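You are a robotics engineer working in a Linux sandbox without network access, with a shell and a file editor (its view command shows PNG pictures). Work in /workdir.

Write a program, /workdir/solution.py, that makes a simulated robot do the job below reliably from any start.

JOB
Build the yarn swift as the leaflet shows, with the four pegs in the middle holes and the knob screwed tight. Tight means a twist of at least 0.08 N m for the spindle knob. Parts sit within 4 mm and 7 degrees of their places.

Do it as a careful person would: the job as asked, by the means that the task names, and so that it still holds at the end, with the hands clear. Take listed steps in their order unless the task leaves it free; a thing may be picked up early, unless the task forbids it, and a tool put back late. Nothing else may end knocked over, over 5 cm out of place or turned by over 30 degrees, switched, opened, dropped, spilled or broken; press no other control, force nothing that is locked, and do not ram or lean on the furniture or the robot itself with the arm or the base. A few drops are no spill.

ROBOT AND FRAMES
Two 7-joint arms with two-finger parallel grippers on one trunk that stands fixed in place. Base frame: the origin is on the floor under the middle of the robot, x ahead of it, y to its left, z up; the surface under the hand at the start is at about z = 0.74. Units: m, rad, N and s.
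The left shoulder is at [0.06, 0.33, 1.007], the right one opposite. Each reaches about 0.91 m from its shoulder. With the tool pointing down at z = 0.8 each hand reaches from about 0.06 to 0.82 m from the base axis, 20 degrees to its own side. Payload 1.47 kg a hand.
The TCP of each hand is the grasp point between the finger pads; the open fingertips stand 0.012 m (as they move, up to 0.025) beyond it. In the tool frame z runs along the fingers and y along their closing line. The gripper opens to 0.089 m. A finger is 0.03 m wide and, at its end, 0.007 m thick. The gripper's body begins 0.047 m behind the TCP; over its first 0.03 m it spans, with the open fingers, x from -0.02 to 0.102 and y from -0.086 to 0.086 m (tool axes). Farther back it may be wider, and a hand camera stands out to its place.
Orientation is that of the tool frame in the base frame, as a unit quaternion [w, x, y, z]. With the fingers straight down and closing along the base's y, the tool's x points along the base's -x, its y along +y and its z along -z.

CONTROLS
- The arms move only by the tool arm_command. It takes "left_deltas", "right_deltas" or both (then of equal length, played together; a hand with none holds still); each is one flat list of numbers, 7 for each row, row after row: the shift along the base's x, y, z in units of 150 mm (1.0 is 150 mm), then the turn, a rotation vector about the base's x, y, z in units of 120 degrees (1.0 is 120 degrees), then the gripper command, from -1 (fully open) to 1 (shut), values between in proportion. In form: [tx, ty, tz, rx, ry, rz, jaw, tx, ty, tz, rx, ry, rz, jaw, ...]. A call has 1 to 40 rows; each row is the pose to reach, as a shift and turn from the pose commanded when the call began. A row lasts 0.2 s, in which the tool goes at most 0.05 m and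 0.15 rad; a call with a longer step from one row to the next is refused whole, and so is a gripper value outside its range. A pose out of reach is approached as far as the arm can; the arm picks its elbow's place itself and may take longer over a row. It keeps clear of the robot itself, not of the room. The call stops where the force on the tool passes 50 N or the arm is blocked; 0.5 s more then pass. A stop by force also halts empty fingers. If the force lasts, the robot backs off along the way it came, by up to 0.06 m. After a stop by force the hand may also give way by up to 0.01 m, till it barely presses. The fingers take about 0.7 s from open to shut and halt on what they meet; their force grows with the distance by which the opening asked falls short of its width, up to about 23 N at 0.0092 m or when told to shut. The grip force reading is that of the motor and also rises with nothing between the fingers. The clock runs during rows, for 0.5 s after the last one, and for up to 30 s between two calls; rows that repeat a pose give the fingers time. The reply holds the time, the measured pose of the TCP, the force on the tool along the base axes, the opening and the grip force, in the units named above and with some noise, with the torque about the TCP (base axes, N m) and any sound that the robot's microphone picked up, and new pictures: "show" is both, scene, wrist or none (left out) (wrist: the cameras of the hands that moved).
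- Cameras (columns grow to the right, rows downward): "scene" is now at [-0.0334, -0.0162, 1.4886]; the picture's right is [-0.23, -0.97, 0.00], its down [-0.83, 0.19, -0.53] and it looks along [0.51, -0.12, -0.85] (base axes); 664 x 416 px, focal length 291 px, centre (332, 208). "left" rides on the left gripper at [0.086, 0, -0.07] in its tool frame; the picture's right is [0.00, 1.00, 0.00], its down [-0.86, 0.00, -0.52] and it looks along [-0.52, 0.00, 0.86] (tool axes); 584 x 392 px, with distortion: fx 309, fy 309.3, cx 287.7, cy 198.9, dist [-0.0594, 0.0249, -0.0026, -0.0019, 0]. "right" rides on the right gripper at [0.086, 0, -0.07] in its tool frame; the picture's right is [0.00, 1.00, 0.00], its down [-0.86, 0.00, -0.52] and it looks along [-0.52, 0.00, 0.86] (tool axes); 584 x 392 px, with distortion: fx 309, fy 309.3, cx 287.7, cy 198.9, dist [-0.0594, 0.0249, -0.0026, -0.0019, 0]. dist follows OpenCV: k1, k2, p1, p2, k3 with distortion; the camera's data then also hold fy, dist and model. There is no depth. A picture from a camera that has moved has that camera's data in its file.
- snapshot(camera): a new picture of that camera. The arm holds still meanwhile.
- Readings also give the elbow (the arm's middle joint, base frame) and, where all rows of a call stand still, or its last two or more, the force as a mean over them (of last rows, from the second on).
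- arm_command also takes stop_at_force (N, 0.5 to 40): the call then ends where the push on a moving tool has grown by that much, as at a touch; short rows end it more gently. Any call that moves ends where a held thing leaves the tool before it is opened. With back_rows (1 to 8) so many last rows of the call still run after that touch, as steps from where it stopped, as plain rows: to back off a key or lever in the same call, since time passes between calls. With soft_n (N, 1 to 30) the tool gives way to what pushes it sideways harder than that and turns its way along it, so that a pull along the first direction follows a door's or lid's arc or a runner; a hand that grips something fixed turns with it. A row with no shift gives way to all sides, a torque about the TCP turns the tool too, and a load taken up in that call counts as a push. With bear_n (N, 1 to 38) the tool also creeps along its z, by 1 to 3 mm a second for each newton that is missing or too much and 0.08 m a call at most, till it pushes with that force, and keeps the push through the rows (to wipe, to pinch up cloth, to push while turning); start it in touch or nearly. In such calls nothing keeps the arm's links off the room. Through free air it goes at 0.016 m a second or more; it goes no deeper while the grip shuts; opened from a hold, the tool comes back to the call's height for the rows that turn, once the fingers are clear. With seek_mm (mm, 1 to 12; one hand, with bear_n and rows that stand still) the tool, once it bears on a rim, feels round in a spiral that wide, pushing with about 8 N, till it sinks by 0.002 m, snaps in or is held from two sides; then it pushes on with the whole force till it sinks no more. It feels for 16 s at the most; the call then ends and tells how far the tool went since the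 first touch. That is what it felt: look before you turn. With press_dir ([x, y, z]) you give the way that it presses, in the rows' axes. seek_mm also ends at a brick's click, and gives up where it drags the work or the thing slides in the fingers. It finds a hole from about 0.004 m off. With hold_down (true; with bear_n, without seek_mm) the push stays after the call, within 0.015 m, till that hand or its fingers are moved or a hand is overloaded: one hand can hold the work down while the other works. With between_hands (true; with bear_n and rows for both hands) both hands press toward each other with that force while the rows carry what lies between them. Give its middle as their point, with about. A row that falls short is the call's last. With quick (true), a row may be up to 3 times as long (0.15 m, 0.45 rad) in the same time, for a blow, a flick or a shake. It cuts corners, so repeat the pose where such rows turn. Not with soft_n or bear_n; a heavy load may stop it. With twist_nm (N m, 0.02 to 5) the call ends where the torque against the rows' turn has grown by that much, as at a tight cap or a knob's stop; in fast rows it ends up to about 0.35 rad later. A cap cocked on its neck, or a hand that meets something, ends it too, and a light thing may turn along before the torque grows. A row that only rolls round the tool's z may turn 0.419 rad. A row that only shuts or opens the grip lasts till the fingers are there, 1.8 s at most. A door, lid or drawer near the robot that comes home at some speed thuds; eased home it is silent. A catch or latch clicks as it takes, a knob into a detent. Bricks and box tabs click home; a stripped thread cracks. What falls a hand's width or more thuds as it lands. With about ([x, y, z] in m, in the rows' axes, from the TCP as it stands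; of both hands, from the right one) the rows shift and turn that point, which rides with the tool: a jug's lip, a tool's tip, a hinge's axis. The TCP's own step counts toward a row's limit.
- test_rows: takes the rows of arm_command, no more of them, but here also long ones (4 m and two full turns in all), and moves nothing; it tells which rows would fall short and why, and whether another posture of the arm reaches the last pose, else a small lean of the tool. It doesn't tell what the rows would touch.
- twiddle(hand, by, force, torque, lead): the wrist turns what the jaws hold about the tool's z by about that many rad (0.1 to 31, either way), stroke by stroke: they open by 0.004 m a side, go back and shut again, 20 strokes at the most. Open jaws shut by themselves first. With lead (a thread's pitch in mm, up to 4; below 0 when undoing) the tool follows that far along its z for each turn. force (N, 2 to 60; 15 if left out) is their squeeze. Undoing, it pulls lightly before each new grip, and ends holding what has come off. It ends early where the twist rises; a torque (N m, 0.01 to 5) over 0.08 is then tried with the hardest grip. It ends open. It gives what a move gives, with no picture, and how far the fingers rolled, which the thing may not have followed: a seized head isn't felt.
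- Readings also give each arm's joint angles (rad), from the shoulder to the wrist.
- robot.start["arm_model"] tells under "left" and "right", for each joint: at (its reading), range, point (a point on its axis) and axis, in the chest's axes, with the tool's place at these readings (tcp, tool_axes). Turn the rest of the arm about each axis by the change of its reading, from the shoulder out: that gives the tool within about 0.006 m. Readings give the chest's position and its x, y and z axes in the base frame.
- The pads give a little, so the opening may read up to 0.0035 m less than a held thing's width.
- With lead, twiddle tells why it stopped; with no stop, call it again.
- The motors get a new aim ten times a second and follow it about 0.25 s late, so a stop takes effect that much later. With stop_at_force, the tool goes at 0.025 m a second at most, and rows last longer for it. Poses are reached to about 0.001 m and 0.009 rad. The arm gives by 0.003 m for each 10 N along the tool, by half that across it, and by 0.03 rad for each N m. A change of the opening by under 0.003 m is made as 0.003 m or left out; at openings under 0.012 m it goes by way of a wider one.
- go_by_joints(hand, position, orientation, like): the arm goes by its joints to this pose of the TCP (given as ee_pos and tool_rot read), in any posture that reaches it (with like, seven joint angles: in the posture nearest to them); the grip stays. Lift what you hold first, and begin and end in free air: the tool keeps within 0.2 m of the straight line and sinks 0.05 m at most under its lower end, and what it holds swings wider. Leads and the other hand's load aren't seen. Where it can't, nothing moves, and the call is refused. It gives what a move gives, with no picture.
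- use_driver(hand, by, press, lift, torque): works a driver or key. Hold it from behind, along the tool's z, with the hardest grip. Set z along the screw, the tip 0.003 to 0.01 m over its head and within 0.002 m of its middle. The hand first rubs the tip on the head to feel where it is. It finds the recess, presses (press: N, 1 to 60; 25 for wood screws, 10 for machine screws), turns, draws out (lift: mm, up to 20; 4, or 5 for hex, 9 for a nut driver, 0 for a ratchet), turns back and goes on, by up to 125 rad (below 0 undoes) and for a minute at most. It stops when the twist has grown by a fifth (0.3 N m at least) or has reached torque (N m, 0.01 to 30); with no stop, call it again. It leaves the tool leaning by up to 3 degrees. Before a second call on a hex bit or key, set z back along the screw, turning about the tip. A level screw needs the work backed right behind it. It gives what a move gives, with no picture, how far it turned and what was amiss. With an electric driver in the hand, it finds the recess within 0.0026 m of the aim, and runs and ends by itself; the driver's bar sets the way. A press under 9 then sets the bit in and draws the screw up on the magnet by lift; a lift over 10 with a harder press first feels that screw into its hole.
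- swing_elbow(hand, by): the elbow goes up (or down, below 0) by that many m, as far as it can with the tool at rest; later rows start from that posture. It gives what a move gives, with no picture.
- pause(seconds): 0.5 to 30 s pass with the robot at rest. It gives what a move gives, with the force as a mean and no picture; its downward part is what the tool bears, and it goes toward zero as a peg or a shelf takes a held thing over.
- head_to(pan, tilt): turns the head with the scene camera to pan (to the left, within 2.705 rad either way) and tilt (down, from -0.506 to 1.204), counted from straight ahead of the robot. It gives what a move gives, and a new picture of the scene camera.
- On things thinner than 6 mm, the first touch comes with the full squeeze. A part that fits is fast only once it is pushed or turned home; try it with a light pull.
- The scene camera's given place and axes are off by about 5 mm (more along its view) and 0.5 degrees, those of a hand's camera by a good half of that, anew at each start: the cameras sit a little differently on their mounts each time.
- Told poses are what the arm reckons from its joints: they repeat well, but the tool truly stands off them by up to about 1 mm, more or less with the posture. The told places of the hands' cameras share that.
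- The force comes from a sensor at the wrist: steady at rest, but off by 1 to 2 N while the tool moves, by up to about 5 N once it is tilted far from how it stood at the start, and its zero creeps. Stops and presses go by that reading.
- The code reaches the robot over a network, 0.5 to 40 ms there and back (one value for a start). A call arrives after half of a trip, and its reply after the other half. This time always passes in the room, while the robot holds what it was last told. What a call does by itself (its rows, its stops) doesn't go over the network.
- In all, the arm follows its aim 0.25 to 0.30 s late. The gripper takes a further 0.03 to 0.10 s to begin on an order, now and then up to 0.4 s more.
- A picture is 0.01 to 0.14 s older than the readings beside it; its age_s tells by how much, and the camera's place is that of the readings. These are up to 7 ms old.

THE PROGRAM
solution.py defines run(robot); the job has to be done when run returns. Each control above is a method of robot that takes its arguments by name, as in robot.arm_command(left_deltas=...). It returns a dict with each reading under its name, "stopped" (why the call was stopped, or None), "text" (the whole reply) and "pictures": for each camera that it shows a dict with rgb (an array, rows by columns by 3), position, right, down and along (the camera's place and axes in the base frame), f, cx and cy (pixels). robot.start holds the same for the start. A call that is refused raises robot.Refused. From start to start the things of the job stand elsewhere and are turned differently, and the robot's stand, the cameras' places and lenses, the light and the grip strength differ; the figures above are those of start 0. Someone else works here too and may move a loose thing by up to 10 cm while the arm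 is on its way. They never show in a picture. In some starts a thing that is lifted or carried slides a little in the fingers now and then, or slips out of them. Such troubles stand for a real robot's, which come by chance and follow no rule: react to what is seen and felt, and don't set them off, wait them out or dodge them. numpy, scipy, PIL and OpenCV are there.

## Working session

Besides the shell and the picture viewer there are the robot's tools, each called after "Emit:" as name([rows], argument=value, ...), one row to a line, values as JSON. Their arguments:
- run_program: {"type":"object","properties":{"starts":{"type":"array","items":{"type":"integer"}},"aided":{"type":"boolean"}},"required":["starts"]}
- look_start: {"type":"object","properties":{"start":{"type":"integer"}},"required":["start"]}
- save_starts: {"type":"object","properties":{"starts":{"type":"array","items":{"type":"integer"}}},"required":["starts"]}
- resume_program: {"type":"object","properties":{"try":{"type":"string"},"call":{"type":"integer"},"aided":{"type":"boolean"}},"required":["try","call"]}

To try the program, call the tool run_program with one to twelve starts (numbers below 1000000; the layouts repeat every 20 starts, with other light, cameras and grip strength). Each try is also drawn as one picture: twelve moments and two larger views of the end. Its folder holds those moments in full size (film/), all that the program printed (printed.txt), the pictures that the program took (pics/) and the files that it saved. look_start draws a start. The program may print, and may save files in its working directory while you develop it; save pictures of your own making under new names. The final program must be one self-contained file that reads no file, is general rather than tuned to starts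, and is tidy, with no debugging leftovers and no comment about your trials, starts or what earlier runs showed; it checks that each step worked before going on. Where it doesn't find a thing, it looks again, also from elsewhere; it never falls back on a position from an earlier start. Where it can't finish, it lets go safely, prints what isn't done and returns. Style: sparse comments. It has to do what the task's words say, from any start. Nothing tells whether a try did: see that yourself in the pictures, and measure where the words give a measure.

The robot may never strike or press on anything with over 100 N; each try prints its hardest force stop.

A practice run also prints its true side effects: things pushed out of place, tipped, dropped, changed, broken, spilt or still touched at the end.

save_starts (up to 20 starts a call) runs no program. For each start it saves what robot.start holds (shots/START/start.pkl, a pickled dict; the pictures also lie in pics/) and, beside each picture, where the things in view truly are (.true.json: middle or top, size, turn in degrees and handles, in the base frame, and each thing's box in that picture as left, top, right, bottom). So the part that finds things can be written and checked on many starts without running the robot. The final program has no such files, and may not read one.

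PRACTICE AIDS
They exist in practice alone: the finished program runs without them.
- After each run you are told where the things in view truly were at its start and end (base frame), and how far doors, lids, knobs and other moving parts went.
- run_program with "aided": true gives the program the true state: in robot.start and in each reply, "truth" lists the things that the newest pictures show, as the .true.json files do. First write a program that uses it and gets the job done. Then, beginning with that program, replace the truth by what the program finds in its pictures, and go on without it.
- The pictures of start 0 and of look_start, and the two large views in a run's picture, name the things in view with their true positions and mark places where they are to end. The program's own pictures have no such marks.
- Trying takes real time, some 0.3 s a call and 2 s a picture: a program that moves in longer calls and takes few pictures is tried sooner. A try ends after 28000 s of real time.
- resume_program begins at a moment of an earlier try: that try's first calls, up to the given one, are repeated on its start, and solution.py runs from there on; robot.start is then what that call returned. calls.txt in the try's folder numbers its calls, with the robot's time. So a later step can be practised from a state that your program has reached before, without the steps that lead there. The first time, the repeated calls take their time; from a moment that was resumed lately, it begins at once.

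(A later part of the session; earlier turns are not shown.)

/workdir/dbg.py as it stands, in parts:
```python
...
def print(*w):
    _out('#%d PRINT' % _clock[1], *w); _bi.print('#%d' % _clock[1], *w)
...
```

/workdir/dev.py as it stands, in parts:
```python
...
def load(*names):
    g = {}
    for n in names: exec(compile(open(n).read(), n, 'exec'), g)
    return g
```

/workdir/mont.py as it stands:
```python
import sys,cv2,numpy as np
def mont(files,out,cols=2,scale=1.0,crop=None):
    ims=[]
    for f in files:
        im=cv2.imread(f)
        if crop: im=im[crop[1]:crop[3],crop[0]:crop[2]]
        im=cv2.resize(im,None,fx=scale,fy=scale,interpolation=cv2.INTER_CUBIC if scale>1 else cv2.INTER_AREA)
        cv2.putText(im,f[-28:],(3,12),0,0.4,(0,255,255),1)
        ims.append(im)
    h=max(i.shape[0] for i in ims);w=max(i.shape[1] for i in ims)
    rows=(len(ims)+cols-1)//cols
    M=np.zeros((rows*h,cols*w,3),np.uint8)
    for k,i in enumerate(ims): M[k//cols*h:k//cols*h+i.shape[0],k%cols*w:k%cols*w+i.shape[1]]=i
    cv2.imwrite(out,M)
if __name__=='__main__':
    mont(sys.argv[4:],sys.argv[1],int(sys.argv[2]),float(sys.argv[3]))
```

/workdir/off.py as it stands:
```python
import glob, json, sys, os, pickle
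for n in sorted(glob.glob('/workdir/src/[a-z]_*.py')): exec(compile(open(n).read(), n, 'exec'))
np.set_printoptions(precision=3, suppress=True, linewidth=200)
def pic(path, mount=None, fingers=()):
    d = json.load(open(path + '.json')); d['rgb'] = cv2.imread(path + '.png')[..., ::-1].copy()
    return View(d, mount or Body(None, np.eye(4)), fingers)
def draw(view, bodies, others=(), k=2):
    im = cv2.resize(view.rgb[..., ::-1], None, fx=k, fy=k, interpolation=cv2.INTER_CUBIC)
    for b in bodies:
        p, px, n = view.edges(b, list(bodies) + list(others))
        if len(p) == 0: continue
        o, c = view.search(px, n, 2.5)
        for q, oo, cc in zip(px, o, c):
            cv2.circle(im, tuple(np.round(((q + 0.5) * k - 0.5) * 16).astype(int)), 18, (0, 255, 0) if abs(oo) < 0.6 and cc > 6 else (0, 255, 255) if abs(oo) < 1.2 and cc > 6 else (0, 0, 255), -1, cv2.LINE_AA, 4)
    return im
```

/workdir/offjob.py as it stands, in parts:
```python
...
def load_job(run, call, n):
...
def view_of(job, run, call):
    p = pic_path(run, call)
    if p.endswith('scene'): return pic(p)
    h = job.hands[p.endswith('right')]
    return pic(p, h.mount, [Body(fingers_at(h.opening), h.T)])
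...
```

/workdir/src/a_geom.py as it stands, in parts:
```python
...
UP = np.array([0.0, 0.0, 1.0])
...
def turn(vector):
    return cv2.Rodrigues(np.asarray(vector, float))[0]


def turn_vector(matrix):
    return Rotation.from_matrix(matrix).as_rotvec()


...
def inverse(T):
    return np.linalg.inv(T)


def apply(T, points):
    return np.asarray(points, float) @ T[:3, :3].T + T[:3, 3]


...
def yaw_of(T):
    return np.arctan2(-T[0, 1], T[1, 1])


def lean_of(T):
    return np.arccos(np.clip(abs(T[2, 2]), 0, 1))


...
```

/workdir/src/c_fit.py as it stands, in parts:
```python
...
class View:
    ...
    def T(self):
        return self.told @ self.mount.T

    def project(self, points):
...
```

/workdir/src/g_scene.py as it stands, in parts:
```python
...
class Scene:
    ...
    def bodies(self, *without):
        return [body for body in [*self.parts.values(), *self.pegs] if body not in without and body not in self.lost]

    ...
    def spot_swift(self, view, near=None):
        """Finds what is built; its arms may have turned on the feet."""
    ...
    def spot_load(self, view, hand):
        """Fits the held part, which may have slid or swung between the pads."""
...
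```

View /workdir/v/a.png

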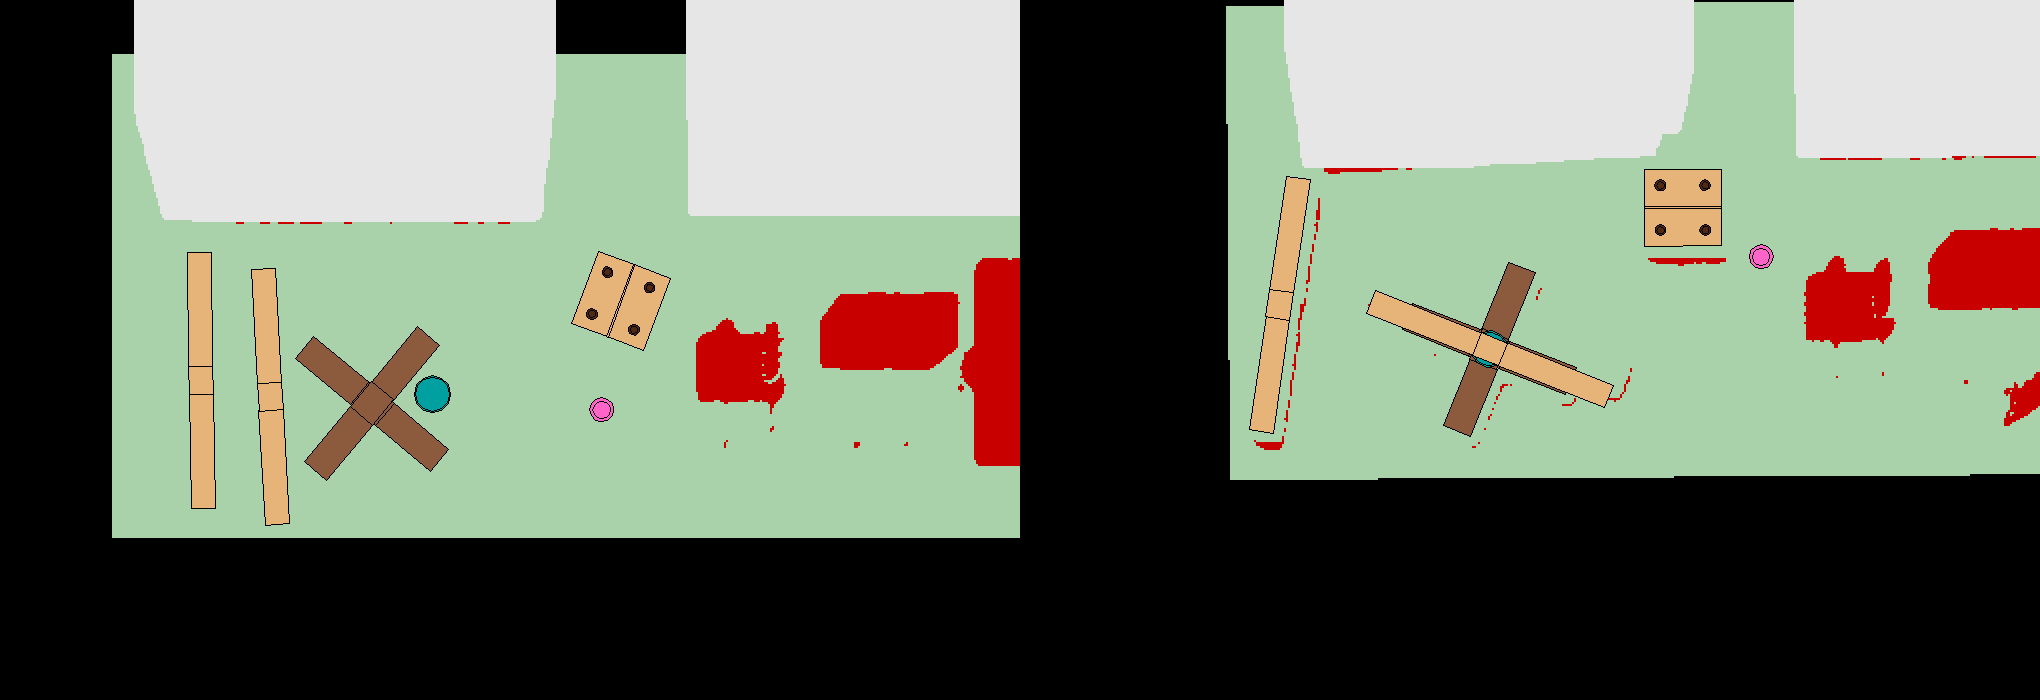

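```bash
cd /workdir; grep -v "track.* 0\.[789]\|track.* 1.00" runs/013_start8/log.txt | grep "lowered\|seated\|twist\|plan" | cut -c1-110 | tail -42; cat > /tmp/a.py <<'EOF'
import sys; sys.path.insert(0,'/workdir')
from offjob import *
ims = []
for call in (308, 327, 397, 401):
    job = load_job('013_start8', call, 8)
    v = view_of(job, '013_start8', call)
    h = job.hands[1]
    if h.held: job.scene.spot_load(v, h)
    job.scene.spot_swift(v)
    print([ (b.name, np.degrees(turn_vector(b.T[:3,:3] @ turn(-UP * yaw_of(b.T)))).round(2)) for b in job.scene.built[:5]])
    ims.append(draw(v, job.scene.built + ([h.held] if h.held else []), k=2)[:, 150:1020])
cv2.imwrite('v/a.png', np.vstack([np.hstack(ims[:2]), np.hstack(ims[2:])]))
EOF
python3 /tmp/a.py
```

```text
#143 266s seated upper arm [0.92 0.21 0.68] 0.061 -0.022
#143 266s plan knob 0.478 right [ 0.52 -0.44  0.77] 0.785 0.0
#162 300s lowered 8.74 [0.2 0.2 0.7] True
#167 308s seated knob [-0.35 -0.14  8.12] 0.309 62.324
#271 514s twist 0.103 [-2.21 -1.53  8.92] [ 567.4 -105.8  824.6]
#275 518s twist 0.12 [-1.89 -1.85  9.  ] [ 567.4 -105.7  824.6]
#279 522s twist 0.12 [-1.24 -0.36  8.61] [ 567.4 -105.7  824.5]
#283 526s twist 0.13 [-1.1   0.01  8.46] [ 567.4 -105.7  824.5]
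#287 531s seated knob [-0.28 -0.18  1.12] 0.145 -58.635
#287 531s plan peg 0.005 right [ 0.59 -0.41  0.83] 2.866 0.002
#304 560s lowered -1.178 [-0.3  0.2  0.3] False
#308 564s seated peg [-0.68  0.39 -3.02] 0.5 0.072
#308 564s plan peg 0.003 right [ 0.62 -0.46  0.83] 2.855 0.005
#325 593s lowered 6.47 [-0.3 -0.1  2.4] True
#329 602s lowered 6.409 [-0.5  0.   1.4] True
#333 611s lowered 6.637 [-0.3  0.1  1.7] True
#337 619s lowered 6.845 [-0.3  0.1  1.1] True
#345 635s plan peg 0.004 right [ 0.48 -0.3   0.82] -3.138 0.003
#362 662s lowered 2.183 [-0.1  0.2  1.3] True
#366 672s lowered 2.135 [-0.3  0.   1.4] True
#370 681s lowered 2.374 [ 0.  -0.1  1.7] True
#374 690s lowered 2.313 [-0.2  0.1  1.8] True
#382 706s plan peg 0.004 right [ 0.48 -0.3   0.82] 3.138 0.008
#399 729s lowered 5.473 [0.1 0.4 1.7] True
#403 738s lowered 5.375 [ 0.  -0.1  1.5] True
#407 747s lowered 5.718 [0.  0.1 1.4] True
#411 755s lowered 5.589 [0.  0.  1.7] True
#419 770s plan peg 0.003 right [ 0.48 -0.3   0.82] -3.14 0.004
#436 794s lowered 5.957 [-0.3 -0.1  1.5] True
#440 802s lowered 6.087 [ 0.2 -0.3  1.6] True
#444 811s lowered 5.935 [ 0.  -0.4  1.8] True
#448 820s lowered 6.1 [ 0.1 -0.2  1.5] True
#456 836s plan peg 0.004 right [ 0.48 -0.3   0.82] 3.132 0.007
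#473 859s lowered 5.857 [0.  0.4 1.5] True
#477 868s lowered 5.958 [0.1 0.4 1.7] True
#481 876s lowered 5.683 [0.3 0.1 1.6] True
#485 885s lowered 6.101 [ 0.1 -0.1  1.6] True
#493 901s plan peg 0.004 right [ 0.48 -0.3   0.82] 3.139 0.006
#510 926s lowered 6.137 [0.3 0.  1.2] True
#516 938s lowered 3.06 [-0.2  0.2  1. ] True
#520 947s lowered 3.187 [0.2 0.3 1.2] True
#524 956s lowered 3.042 [0.2 0.4 1.1] True
   track spindle foot+6 0.83 [ 568.945 -106.894  739.66 ] -145.7
[('spindle foot', array([-0.03, -0.35,  0.  ])), ('cross foot', array([-0.53, -0.26,  0.  ])), ('ring', array([-0.02, -0.33, -0.  ])), ('lower arm', array([-0.07, -0.42,  0.  ])), ('upper arm', array([-0.05, -0.25, -0.  ]))]
   track peg+0 0.77 [ 476.783 -166.994  810.752] 63.4
hold peg 0.7737905415342639 [-4.079  0.985 85.979] [-0.07   0.075 -0.002]
   track spindle foot+6 0.95 [ 568.722 -105.96   739.444] -147.7
[('spindle foot', array([-0.2 , -0.22,  0.  ])), ('cross foot', array([-0.69, -0.1 ,  0.  ])), ('ring', array([-0.19, -0.2 ,  0.  ])), ('lower arm', array([-0.23, -0.29,  0.  ])), ('upper arm', array([-0.23, -0.11,  0.  ]))]
   track peg+0 0.76 [ 477.187 -167.408  810.382] 64.0
hold peg 0.7636499118395934 [-1.03   0.65  82.146] [ 0.08   0.008 -0.   ]
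   track spindle foot+6 0.98 [ 568.104 -105.929  739.127] -147.9
[('spindle foot', array([-0.28, -0.14, -0.  ])), ('cross foot', array([-0.78, -0.02,  0.  ])), ('ring', array([-0.27, -0.12,  0.  ])), ('lower arm', array([-0.33, -0.2 , -0.  ])), ('upper arm', array([-0.33, -0.01,  0.  ]))]
   track peg+0 0.74 [ 477.174 -166.808  810.148] 64.0
hold peg 0.7389799947652123 [-1.18   0.957 82.091] [0.052 0.032 0.001]
   track spindle foot+6 0.98 [ 568.264 -106.128  739.278] -147.9
[('spindle foot', array([-0.28, -0.14, -0.  ])), ('cross foot', array([-0.77, -0.02,  0.  ])), ('ring', array([-0.27, -0.12,  0.  ])), ('lower arm', array([-0.32, -0.2 , -0.  ])), ('upper arm', array([-0.32, -0.01,  0.  ]))]
```

View /workdir/v/a.png

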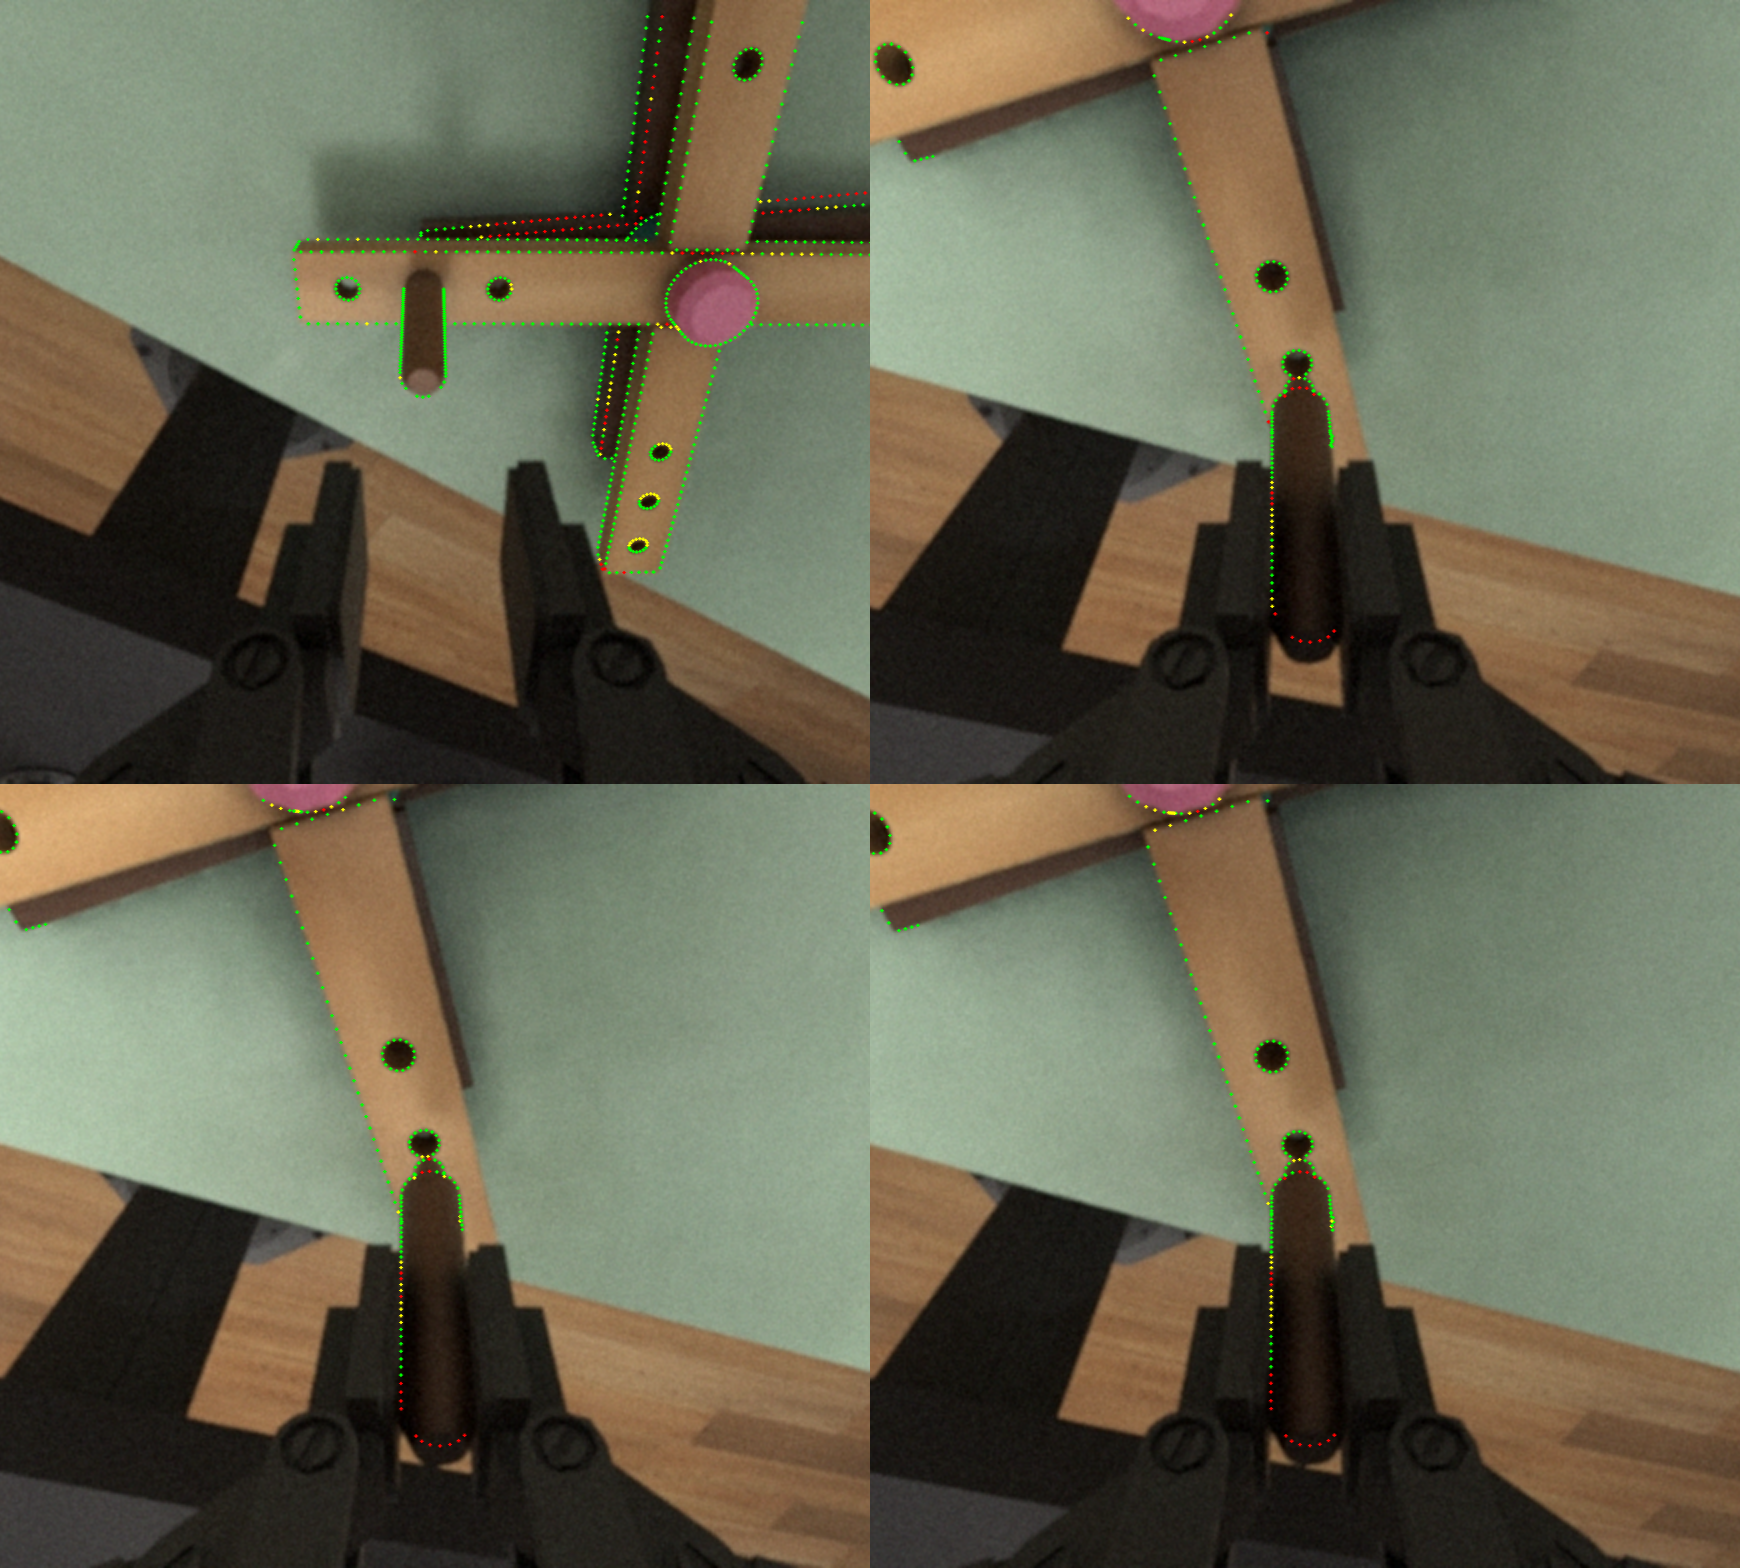

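```bash
cd /workdir; python3 - <<'EOF'
import json, glob
for n in (0, 8, 4):
    for f in glob.glob('/workdir/shots/%d/**/*scene*.true.json' % n, recursive=True):
        d = json.load(open(f))
        d = d if isinstance(d, list) else d.get('things', d)
        print(n, [ (t.get('name'), t.get('size')) for t in d if 'peg' in t.get('name','')][:2])
EOF
cat > /tmp/a.py <<'EOF'
import sys; sys.path.insert(0,'/workdir')
from offjob import *
def crop(v, bodies, others, b, k=4, w=45, gain=1.0):
    v.rgb = np.uint8(np.clip((v.rgb / 255.0) ** 0.6 * 255, 0, 255))
    im = draw(v, bodies, others, k)
    p = v.project(apply(b.T, [[0,0,0],[0,0,0.09]])).mean(0)
    x0, y0 = int(p[0] - w), int(np.clip(p[1] - 100, 0, 392 - 200))
    return im[y0*k:(y0+200)*k, x0*k:(x0+2*w)*k]
ims = []
for run, n, calls in (('013_start8', 8, (308, 390, 393, 397)), ('012_start0', 0, (309,))):
  for call in calls:
    job = load_job(run, call, n)
    v = view_of(job, run, call)
    h = job.hands[1]
    b = h.held or (job.scene.pegs[0] if call == 308 else [p for p in job.scene.pegs if p not in job.scene.built + job.scene.racked][0])
    if call == 308: b = [p for p in job.scene.pegs if p not in job.scene.racked][0]
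    if h.held: job.scene.spot_load(v, h)
    print(call, b.T[:3,3], np.degrees(lean_of(b.T)), (inverse(h.T) @ b.T)[:3])
    ims.append(crop(v, [b], job.scene.bodies(b), b))
cv2.imwrite('v/a.png', np.hstack(ims))
EOF
python3 /tmp/a.py
```

```text
0 [('yarn peg', [0.016, 0.016, 0.09]), ('yarn peg', [0.016, 0.016, 0.09])]
8 [('yarn peg', [0.016, 0.016, 0.09]), ('yarn peg', [0.016, 0.016, 0.09])]
308 [ 0.509 -0.014  0.779] 0.2750585102952543 [[ 0.706 -0.708 -0.004  0.   ]
 [-0.708 -0.706 -0.006 -0.   ]
 [ 0.002  0.007 -1.     0.171]]
390 [ 0.482 -0.3    0.735] 0.3757761675259048 [[ 0.71  -0.704  0.001  0.   ]
 [-0.704 -0.71   0.002 -0.   ]
 [-0.001 -0.002 -1.     0.083]]
   track peg+0 0.77 [ 481.767 -301.607  759.946] 44.8
hold peg 0.7650513000699856 [-0.404  0.514 82.261] [ 0.289 -0.143  0.001]
393 [ 0.482 -0.302  0.76 ] 0.42917005637642336 [[ 0.71  -0.704  0.003 -0.   ]
 [-0.704 -0.71   0.008  0.001]
 [-0.003 -0.008 -1.     0.082]]
   track peg+0 0.76 [ 477.187 -167.408  810.382] 64.0
hold peg 0.7636499118395934 [-1.03   0.65  82.146] [ 0.08   0.008 -0.   ]
397 [ 0.477 -0.167  0.81 ] 0.4976870286516836 [[ 0.71  -0.704  0.007 -0.001]
 [-0.704 -0.71   0.013  0.001]
 [-0.005 -0.014 -1.     0.082]]
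   track peg+0 0.78 [298.684  18.787 811.112] 55.4
hold peg 0.7837571462850834 [-0.611 -0.486 82.596] [-0.008 -0.023  0.001]
309 [0.299 0.019 0.811] 0.17364966631677442 [[ 1.     0.003 -0.004 -0.001]
 [ 0.003 -1.     0.021 -0.   ]
 [-0.004 -0.021 -1.     0.083]]
```

View /workdir/v/a.png

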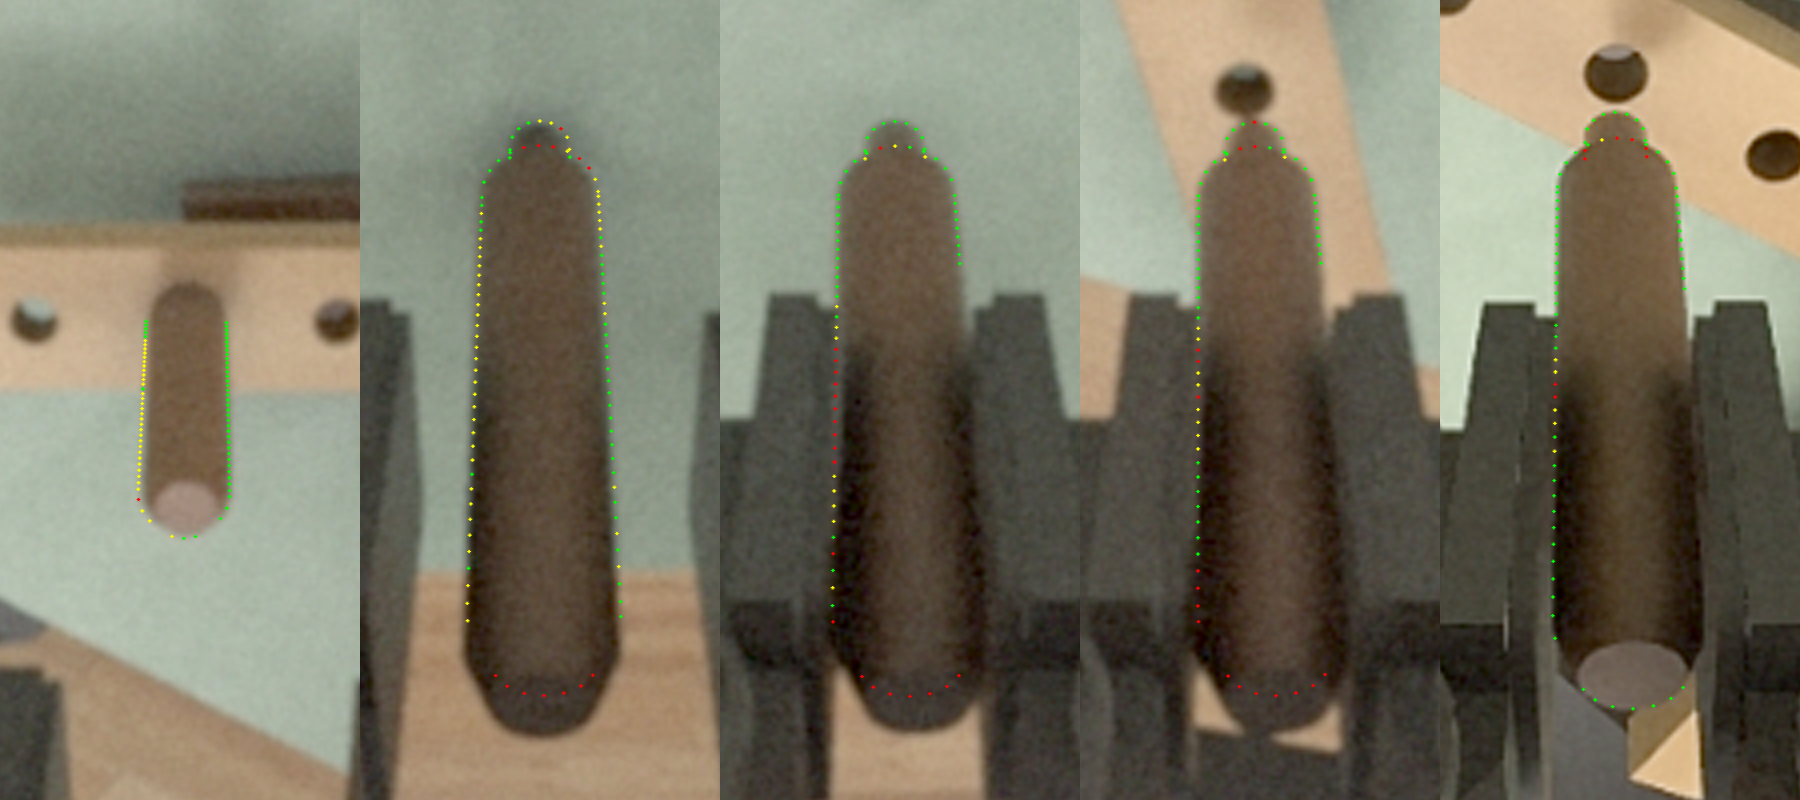

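```bash
cd /workdir; cut -c1-150 runs/013_start13/log.txt | awk '/step put the lower arm/{f=1} /step put the knob/{f=0} f' | grep -v "track \(knob\|holder\|ring\)"; sed -n '92,98p;130,136p' runs/013_start13/calls.txt; grep -h " hold " runs/01[123]_*/log.txt | awk '{print}' | python3 -c "
import sys,re
for l in sys.stdin:
    m = re.findall(r'\[([^\]]*)\]', l); a=[float(x) for x in m[1].split()]
    if max(map(abs,a))>1.2: print(l.strip())
"
```

```text
#83 163s step put the lower arm on
#83 163s plan lower arm 0.436 left [0.36 0.3  0.77] -3.133 0.001
   [61] track lower arm 0.97 [398.1 297.7 739.4] 0.5
   [62] track upper arm 0.94 [377.9 363.9 739.4] 1.8
   [63] track lower arm 0.90 [398.  297.7 739.6] 0.4
   [64] track lower arm 0.96 [397.9 297.5 739.8] 0.5
   [65] track lower arm 0.91 [398.  298.2 764.8] 0.2
#95 183s hold lower arm 0.906 [39.2  -0.63 26.7 ] [-0.03 -0.04 -0.22]
   !! 96 arm_command ['stopped in row 8 (left hand): the held thing left the tool; the commanded pose is now the measured one']
#96 PRINT put the lower arm on: the lower arm slipped out of the fingers
#96 185s step let go
#98 188s step find the lower arm
   [66] track lower arm 0.11 [403.7 183.4 739.9] -27.5
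   [67] track lower arm 0.98 [397.3 236.7 739.7] -3.1
#102 195s step put the lower arm on
#102 195s plan lower arm 0.307 left [0.36 0.24 0.77] 3.088 0.0
   [68] track lower arm 0.97 [397.  237.  739.7] -3.1
   [69] track upper arm 0.96 [377.9 364.4 739.4] 1.8
   [70] track lower arm 0.84 [397.3 236.8 740.1] -3.2
   [71] track lower arm 0.96 [396.7 236.6 739.6] -3.1
   [72] track lower arm 0.96 [396.9 237.2 765.1] -3.1
#113 209s hold lower arm 0.958 [38.17 -0.17 27.69] [-0.1  -0.02  0.08]
   [73] track lower arm 0.96 [390.9  57.9 832.3] -59.7
#115 213s hold lower arm 0.957 [38.43 -0.08 27.71] [-0.04  0.17 -0.03]
   [74] track spindle foot+2 0.93 [390.5  58.9 739.6] 120.3
#115 213s miss [ 0.66 -0.96 24.63] [-0.05  0.32  0.03]
   [75] track lower arm 0.93 [390.3  59.4 808.1] -60.1
#117 215s hold lower arm 0.93 [38.5  -0.48 27.88] [-0.06  0.05  0.14]
   [76] track spindle foot+2 0.85 [390.6  59.1 739.6] 120.3
#117 215s miss [-0.05  0.42  0.53] [ 0.08 -0.18 -0.38]
#119 221s lowered 0.411 [-0.3  0.   0.3] True
   [77] track spindle foot+2 0.65 [390.7  59.3 739.5] 120.5
   [78] track spindle foot+2 0.92 [391.1  59.7 739.6] 120.5
   [79] track lower arm 0.90 [390.2  59.6 777.6] -59.4
#123 226s seated lower arm [-0.39 -0.78  0.03] 0.287 0.067
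   [80] track upper arm 0.98 [378.5 364.3 739.5] 1.7
#123 226s step put the upper arm on
#123 226s plan upper arm 0.369 left [0.34 0.36 0.77] -3.112 0.002
   [81] track upper arm 0.96 [377.8 363.7 739.6] 1.7
   [82] track upper arm 0.96 [377.9 363.7 739.8] 1.7
   [83] track upper arm 0.93 [378.  363.7 739.8] 1.7
   !! 134 arm_command ['stopped in row 7 (left hand): the held thing left the tool; the commanded pose is now the measured one']
#134 PRINT put the upper arm on: the upper arm slipped out of the fingers
#134 244s step let go
#136 247s step find the upper arm
   [84] track upper arm 0.97 [377.7 361.4 739.8] 0.5
#140 254s step put the upper arm on
#140 254s plan upper arm 0.369 left [0.34 0.36 0.77] -3.132 0.0
   [85] track upper arm 0.96 [377.3 361.7 739.7] 0.5
   [86] track upper arm 0.96 [377.1 361.5 739.8] 0.5
   [87] track upper arm 0.93 [377.  361.3 739.8] 0.5
   [88] track upper arm 0.93 [377.  362.5 765. ] 1.0
#151 267s hold upper arm 0.93 [38.45 -0.65 26.75] [-0.01 -0.    0.49]
   [89] track upper arm 0.93 [390.8  59.7 824.5] -149.2
#153 273s hold upper arm 0.93 [38.38 -0.43 26.96] [-0.03  0.08  0.02]
   [90] track spindle foot+3 0.96 [391.3  58.9 740.1] 120.3
#153 273s miss [-0.39  0.77 24.42] [-0.07  0.03  0.17]
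   [91] track upper arm 0.93 [390.4  58.9 800.6] -149.7
#155 275s hold upper arm 0.93 [38.44 -0.26 27.04] [0.01 0.05 0.08]
   [92] track spindle foot+3 0.94 [390.9  58.9 740.2] 120.2
#155 275s miss [-0.41  0.11  0.4 ] [-0.05 -0.02 -0.32]
#157 280s lowered 0.092 [-0.3  0.4  0.8] True
   [93] track spindle foot+3 0.97 [391.   59.8 740.3] 120.2
   [94] track upper arm 0.97 [390.4  59.5 777.7] -149.2
#161 285s seated upper arm [ 0.44 -0.07 -0.59] 0.389 0.186
92 179.3 s snapshot
93 180.7 s arm_command
94 182.6 s arm_command
95 182.6 s snapshot
96 184.7 s arm_command
97 185.8 s arm_command
98 187.6 s arm_command
130 238.9 s arm_command
131 241.4 s arm_command
132 241.4 s snapshot
133 242.7 s arm_command
134 244.3 s arm_command
135 245.4 s arm_command
136 247.2 s arm_command
#42 97s hold spindle foot 0.733 [38.92 -0.46 29.29] [-0.17 -2.    0.09]
#63 134s hold cross foot 0.84 [38.35 -0.59 31.27] [ 0.1   3.51 -0.14]
#52 114s hold cross foot 0.841 [37.58 -0.38 30.24] [-0.05  2.98  0.12]
#108 217s hold lower arm 0.812 [38.67  0.76 32.09] [0.14 1.76 0.44]
#58 117s hold cross foot 0.731 [37.24  0.31 35.84] [-0.12  6.4   0.22]
#62 125s hold cross foot 0.841 [36.72 -0.16 37.43] [0.03 1.58 0.17]
#371 650s hold peg 0.848 [-0.49  0.33 82.32] [-1.47  0.21 -0.  ]
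#78 152s hold cross foot 0.887 [37.07  0.06 36.01] [-0.04  6.65  0.  ]
#321 584s hold peg 0.797 [-3.58  0.93 86.06] [1.73 1.79 0.03]
#356 647s hold peg 0.867 [-0.26  0.47 83.73] [-1.62 -2.71 -0.01]
#358 652s hold peg 0.835 [-3.16  1.2  87.64] [ 2.98  3.16 -0.07]
#504 913s hold peg 0.835 [ 0.48  0.47 83.1 ] [-2.64 -3.47  0.09]
#512 928s hold peg 0.799 [-2.86  0.83 85.67] [ 4.21  4.35 -0.09]
```

```bash
cd /workdir; grep "site\|ring" runs/013_start11/log.txt | cut -c1-130 | head -30; python3 - <<'EOF'
import json, glob
for f in glob.glob('/workdir/shots/11/**/*.true.json', recursive=True):
    d = json.load(open(f)); d = d if isinstance(d, list) else d.get('things', d)
    print(f, [(t['name'], t.get('middle')) for t in d if 'ring' in t['name'] or 'foot' in t['name']])
EOF
ls /workdir/*.py /workdir/runs/*/ -d | head -40
```

```text
   [11] track ring 0.96 [481.7 -17.5 739.8] 0.0
   [16] track ring 0.96 [480.7 -16.4 739. ] -0.0
   [19] track ring 0.89 [480.2 -16.3 738.5] -0.0
#18 47s site 28914 0.47 0.06 50.0 0.008 0.064 0.053 2.264 24.281
#18 47s site 28923 0.47 0.06 140.0 0.008 0.077 0.053 2.264 24.309
   [25] track ring 0.90 [481.  -16.5 738.6] -0.0
   [31] track ring 0.89 [480.9 -16.4 738.6] -0.0
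   [37] track ring 0.88 [481.1 -16.5 738.6] -0.0
   [43] track ring 0.90 [481.3 -16.6 738.7] -0.0
   [49] track ring 0.89 [481.  -16.7 738.8] -0.0
   [59] track ring 0.84 [480.9 -17.1 738.8] -0.0
   [63] track ring 0.87 [481.2 -15.8 738.1] -0.0
   [74] track ring 0.72 [481.1 -16.9 738.3] -0.0
   [75] track ring 0.72 [481.  -16.9 738.3] -0.0
#80 147s step put the ring on
#80 PRINT put the ring on: no way to take the ring
#80 147s step put the ring on
#80 PRINT put the ring on: no way to take the ring
#80 147s step put the ring on
#80 PRINT put the ring on: no way to take the ring
#80 147s step put the ring on
#80 PRINT put the ring on: no way to take the ring
#80 147s step put the ring on
#80 PRINT put the ring on: no way to take the ring
#80 147s step put the ring on
#80 PRINT put the ring on: no way to take the ring
#81 PRINT Not done: put the ring on; put the lower arm on; put the upper arm on; put the knob on; screw the knob tight; set a peg;
/workdir/base.py
/workdir/dbg.py
/workdir/dev.py
/workdir/e1.py
/workdir/e2.py
/workdir/e3.py
/workdir/mont.py
/workdir/off.py
/workdir/offjob.py
/workdir/plot.py
/workdir/runs/002_start0/
/workdir/runs/003_start5/
/workdir/runs/004_start9/
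/workdir/runs/005_start9/
/workdir/runs/006_start9/
/workdir/runs/007_start9/
/workdir/runs/008_start9/
/workdir/runs/009_start9/
/workdir/runs/010_start9/
/workdir/runs/011_start0/
/workdir/runs/011_start1/
/workdir/runs/012_start0/
/workdir/runs/012_start1/
/workdir/runs/012_start2/
/workdir/runs/012_start3/
/workdir/runs/013_start10/
/workdir/runs/013_start11/
/workdir/runs/013_start13/
/workdir/runs/013_start15/
/workdir/runs/013_start17/
/workdir/runs/013_start19/
/workdir/runs/013_start4/
/workdir/runs/013_start6/
/workdir/runs/013_start7/
/workdir/runs/013_start8/
/workdir/solution.py
/workdir/t1.py
/workdir/t2.py
/workdir/t3.py
/workdir/t4.py
```

```bash
cd /workdir; ls runs/013_start11/*.jpg runs/013_start13/*.jpg runs/013_start4/*.jpg runs/013_start7/*.jpg runs/013_start15/*.jpg | tr '\n' ' '; python3 mont.py v/a.png 2 0.7 runs/013_start11/t029.jpg runs/013_start11/t034.jpg runs/013_start11/t055.jpg runs/012_start0/t034.jpg; for r in runs/013_*; do echo $r $(grep -c " plan " $r/log.txt) $(grep "track" $r/log.txt | grep -v "knob\|+" | awk '{for(i=1;i<=NF;i++) if ($i ~ /^[01]\.[0-9][0-9]$/) {if ($i<0.75) printf "%s%s:%s ", $3, $1, $i; break}}'); done
```

```text
runs/013_start11/t004.jpg runs/013_start11/t006.jpg runs/013_start11/t022.jpg runs/013_start11/t028.jpg runs/013_start11/t029.jpg runs/013_start11/t034.jpg runs/013_start11/t035.jpg runs/013_start11/t040.jpg runs/013_start11/t041.jpg runs/013_start11/t046.jpg runs/013_start11/t047.jpg runs/013_start11/t055.jpg runs/013_start13/t005.jpg runs/013_start13/t006.jpg runs/013_start13/t058.jpg runs/013_start13/t059.jpg runs/013_start13/t066.jpg runs/013_start13/t077.jpg runs/013_start13/t097.jpg runs/013_start13/t180.jpg runs/013_start15/t001.jpg runs/013_start15/t016.jpg runs/013_start15/t017.jpg runs/013_start15/t018.jpg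 runs/013_start15/t019.jpg runs/013_start15/t020.jpg runs/013_start15/t021.jpg runs/013_start15/t022.jpg runs/013_start15/t023.jpg runs/013_start15/t024.jpg runs/013_start15/t025.jpg runs/013_start15/t026.jpg runs/013_start15/t027.jpg runs/013_start15/t028.jpg runs/013_start15/t029.jpg runs/013_start15/t030.jpg runs/013_start15/t031.jpg runs/013_start15/t047.jpg runs/013_start15/t054.jpg runs/013_start15/t141.jpg runs/013_start15/t142.jpg runs/013_start15/t188.jpg runs/013_start4/t001.jpg runs/013_start4/t006.jpg runs/013_start4/t009.jpg runs/013_start4/t016.jpg runs/013_start4/t017.jpg runs/013_start4/t023.jpg runs/013_start4/t031.jpg runs/013_start4/t033.jpg runs/013_start4/t034.jpg runs/013_start4/t038.jpg runs/013_start4/t062.jpg runs/013_start4/t063.jpg runs/013_start4/t088.jpg runs/013_start4/t123.jpg runs/013_start4/t124.jpg runs/013_start4/t170.jpg runs/013_start4/t173.jpg runs/013_start4/t184.jpg runs/013_start4/t195.jpg runs/013_start4/t206.jpg runs/013_start4/t217.jpg runs/013_start7/t012.jpg runs/013_start7/t022.jpg runs/013_start7/t023.jpg runs/013_start7/t031.jpg runs/013_start7/t032.jpg runs/013_start7/t112.jpg runs/013_start7/t132.jpg runs/013_start7/t133.jpg runs/013_start7/t144.jpg runs/013_start7/t145.jpg runs/013_start7/t174.jpg runs/013_start7/t175.jpg runs/013_start7/t181.jpg runs/013_start7/t182.jpg runs/013_start7/t188.jpg runs/013_start7/t202.jpg runs/013_start10 11 spindle[17]:0.71 spindle[18]:0.72 cross[47]:0.18 cross[48]:0.73 cross[50]:0.09 cross[51]:0.53 peg[147]:0.70 peg[164]:0.73 peg[166]:0.72 peg[169]:0.70 peg[184]:0.00
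runs/013_start11 6 spindle[4]:0.14 upper[6]:0.38 spindle[28]:0.53 spindle[29]:0.56 spindle[34]:0.58 spindle[35]:0.58 spindle[40]:0.61 spindle[41]:0.64 spindle[46]:0.61 spindle[47]:0.64 spindle[55]:0.61 spindle[56]:0.73 ring[74]:0.72 ring[75]:0.72
runs/013_start13 14 spindle[5]:0.68 spindle[6]:0.68 spindle[14]:0.73 spindle[15]:0.73 lower[66]:0.11 peg[158]:0.72 peg[180]:0.00
runs/013_start15 11 lower[1]:0.29 ring[16]:0.00 ring[17]:0.00 ring[18]:0.00 ring[19]:0.62 ring[20]:0.00 ring[21]:0.00 ring[22]:0.00 ring[23]:0.00 ring[24]:0.00 ring[25]:0.00 ring[26]:0.00 ring[27]:0.00 ring[28]:0.00 ring[29]:0.00 ring[30]:0.00 ring[31]:0.67 cross[47]:0.02 cross[54]:0.10 peg[141]:0.66 peg[142]:0.69 peg[144]:0.73 peg[154]:0.72 peg[162]:0.72 peg[168]:0.73 peg[180]:0.73 peg[188]:0.00 peg[192]:0.74
runs/013_start17 0 cross[8]:0.39 cross[9]:0.35 lower[11]:0.25 lower[12]:0.31 upper[13]:0.63 upper[14]:0.69 upper[15]:0.41 upper[16]:0.46
runs/013_start19 4 upper[1]:0.13 lower[5]:0.09 spindle[8]:0.14 cross[11]:0.14 ring[18]:0.30
runs/013_start4 10 upper[1]:0.23 lower[6]:0.33 lower[9]:0.41 ring[16]:0.00 ring[17]:0.00 spindle[19]:0.70 spindle[20]:0.70 lower[26]:0.70 lower[27]:0.70 spindle[31]:0.57 spindle[33]:0.57 spindle[34]:0.57 ring[38]:0.20 peg[134]:0.73 peg[152]:0.72 peg[170]:0.66 peg[173]:0.00 peg[175]:0.72 peg[184]:0.00 peg[186]:0.72 peg[195]:0.00 peg[197]:0.72 peg[206]:0.00 peg[208]:0.72 peg[217]:0.00 peg[219]:0.72
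runs/013_start6 10 upper[1]:0.11 lower[5]:0.21 spindle[28]:0.69 peg[168]:0.70 peg[169]:0.70 peg[178]:0.73 peg[180]:0.00
runs/013_start7 10 lower[12]:0.66 lower[13]:0.71 ring[22]:0.00 ring[23]:0.00 ring[31]:0.00 ring[32]:0.00 peg[130]:0.74 peg[132]:0.63 peg[133]:0.69 peg[144]:0.68 peg[145]:0.69 peg[159]:0.73 peg[166]:0.73 peg[174]:0.00 peg[175]:0.49 holder[181]:0.64 holder[182]:0.64 peg[188]:0.00 holder[195]:0.71 holder[196]:0.73 peg[202]:0.00 peg[203]:0.74
runs/013_start8 13 cross[7]:0.71 cross[8]:0.74 cross[9]:0.43 cross[10]:0.43 spindle[24]:0.69 peg[135]:0.69 peg[150]:0.66 peg[152]:0.71 peg[161]:0.74 peg[172]:0.74 peg[174]:0.74 peg[176]:0.74 peg[182]:0.74 peg[183]:0.74 peg[185]:0.74 peg[200]:0.72 peg[204]:0.72 peg[212]:0.68 peg[214]:0.74 peg[216]:0.72 peg[218]:0.69 peg[225]:0.74
```

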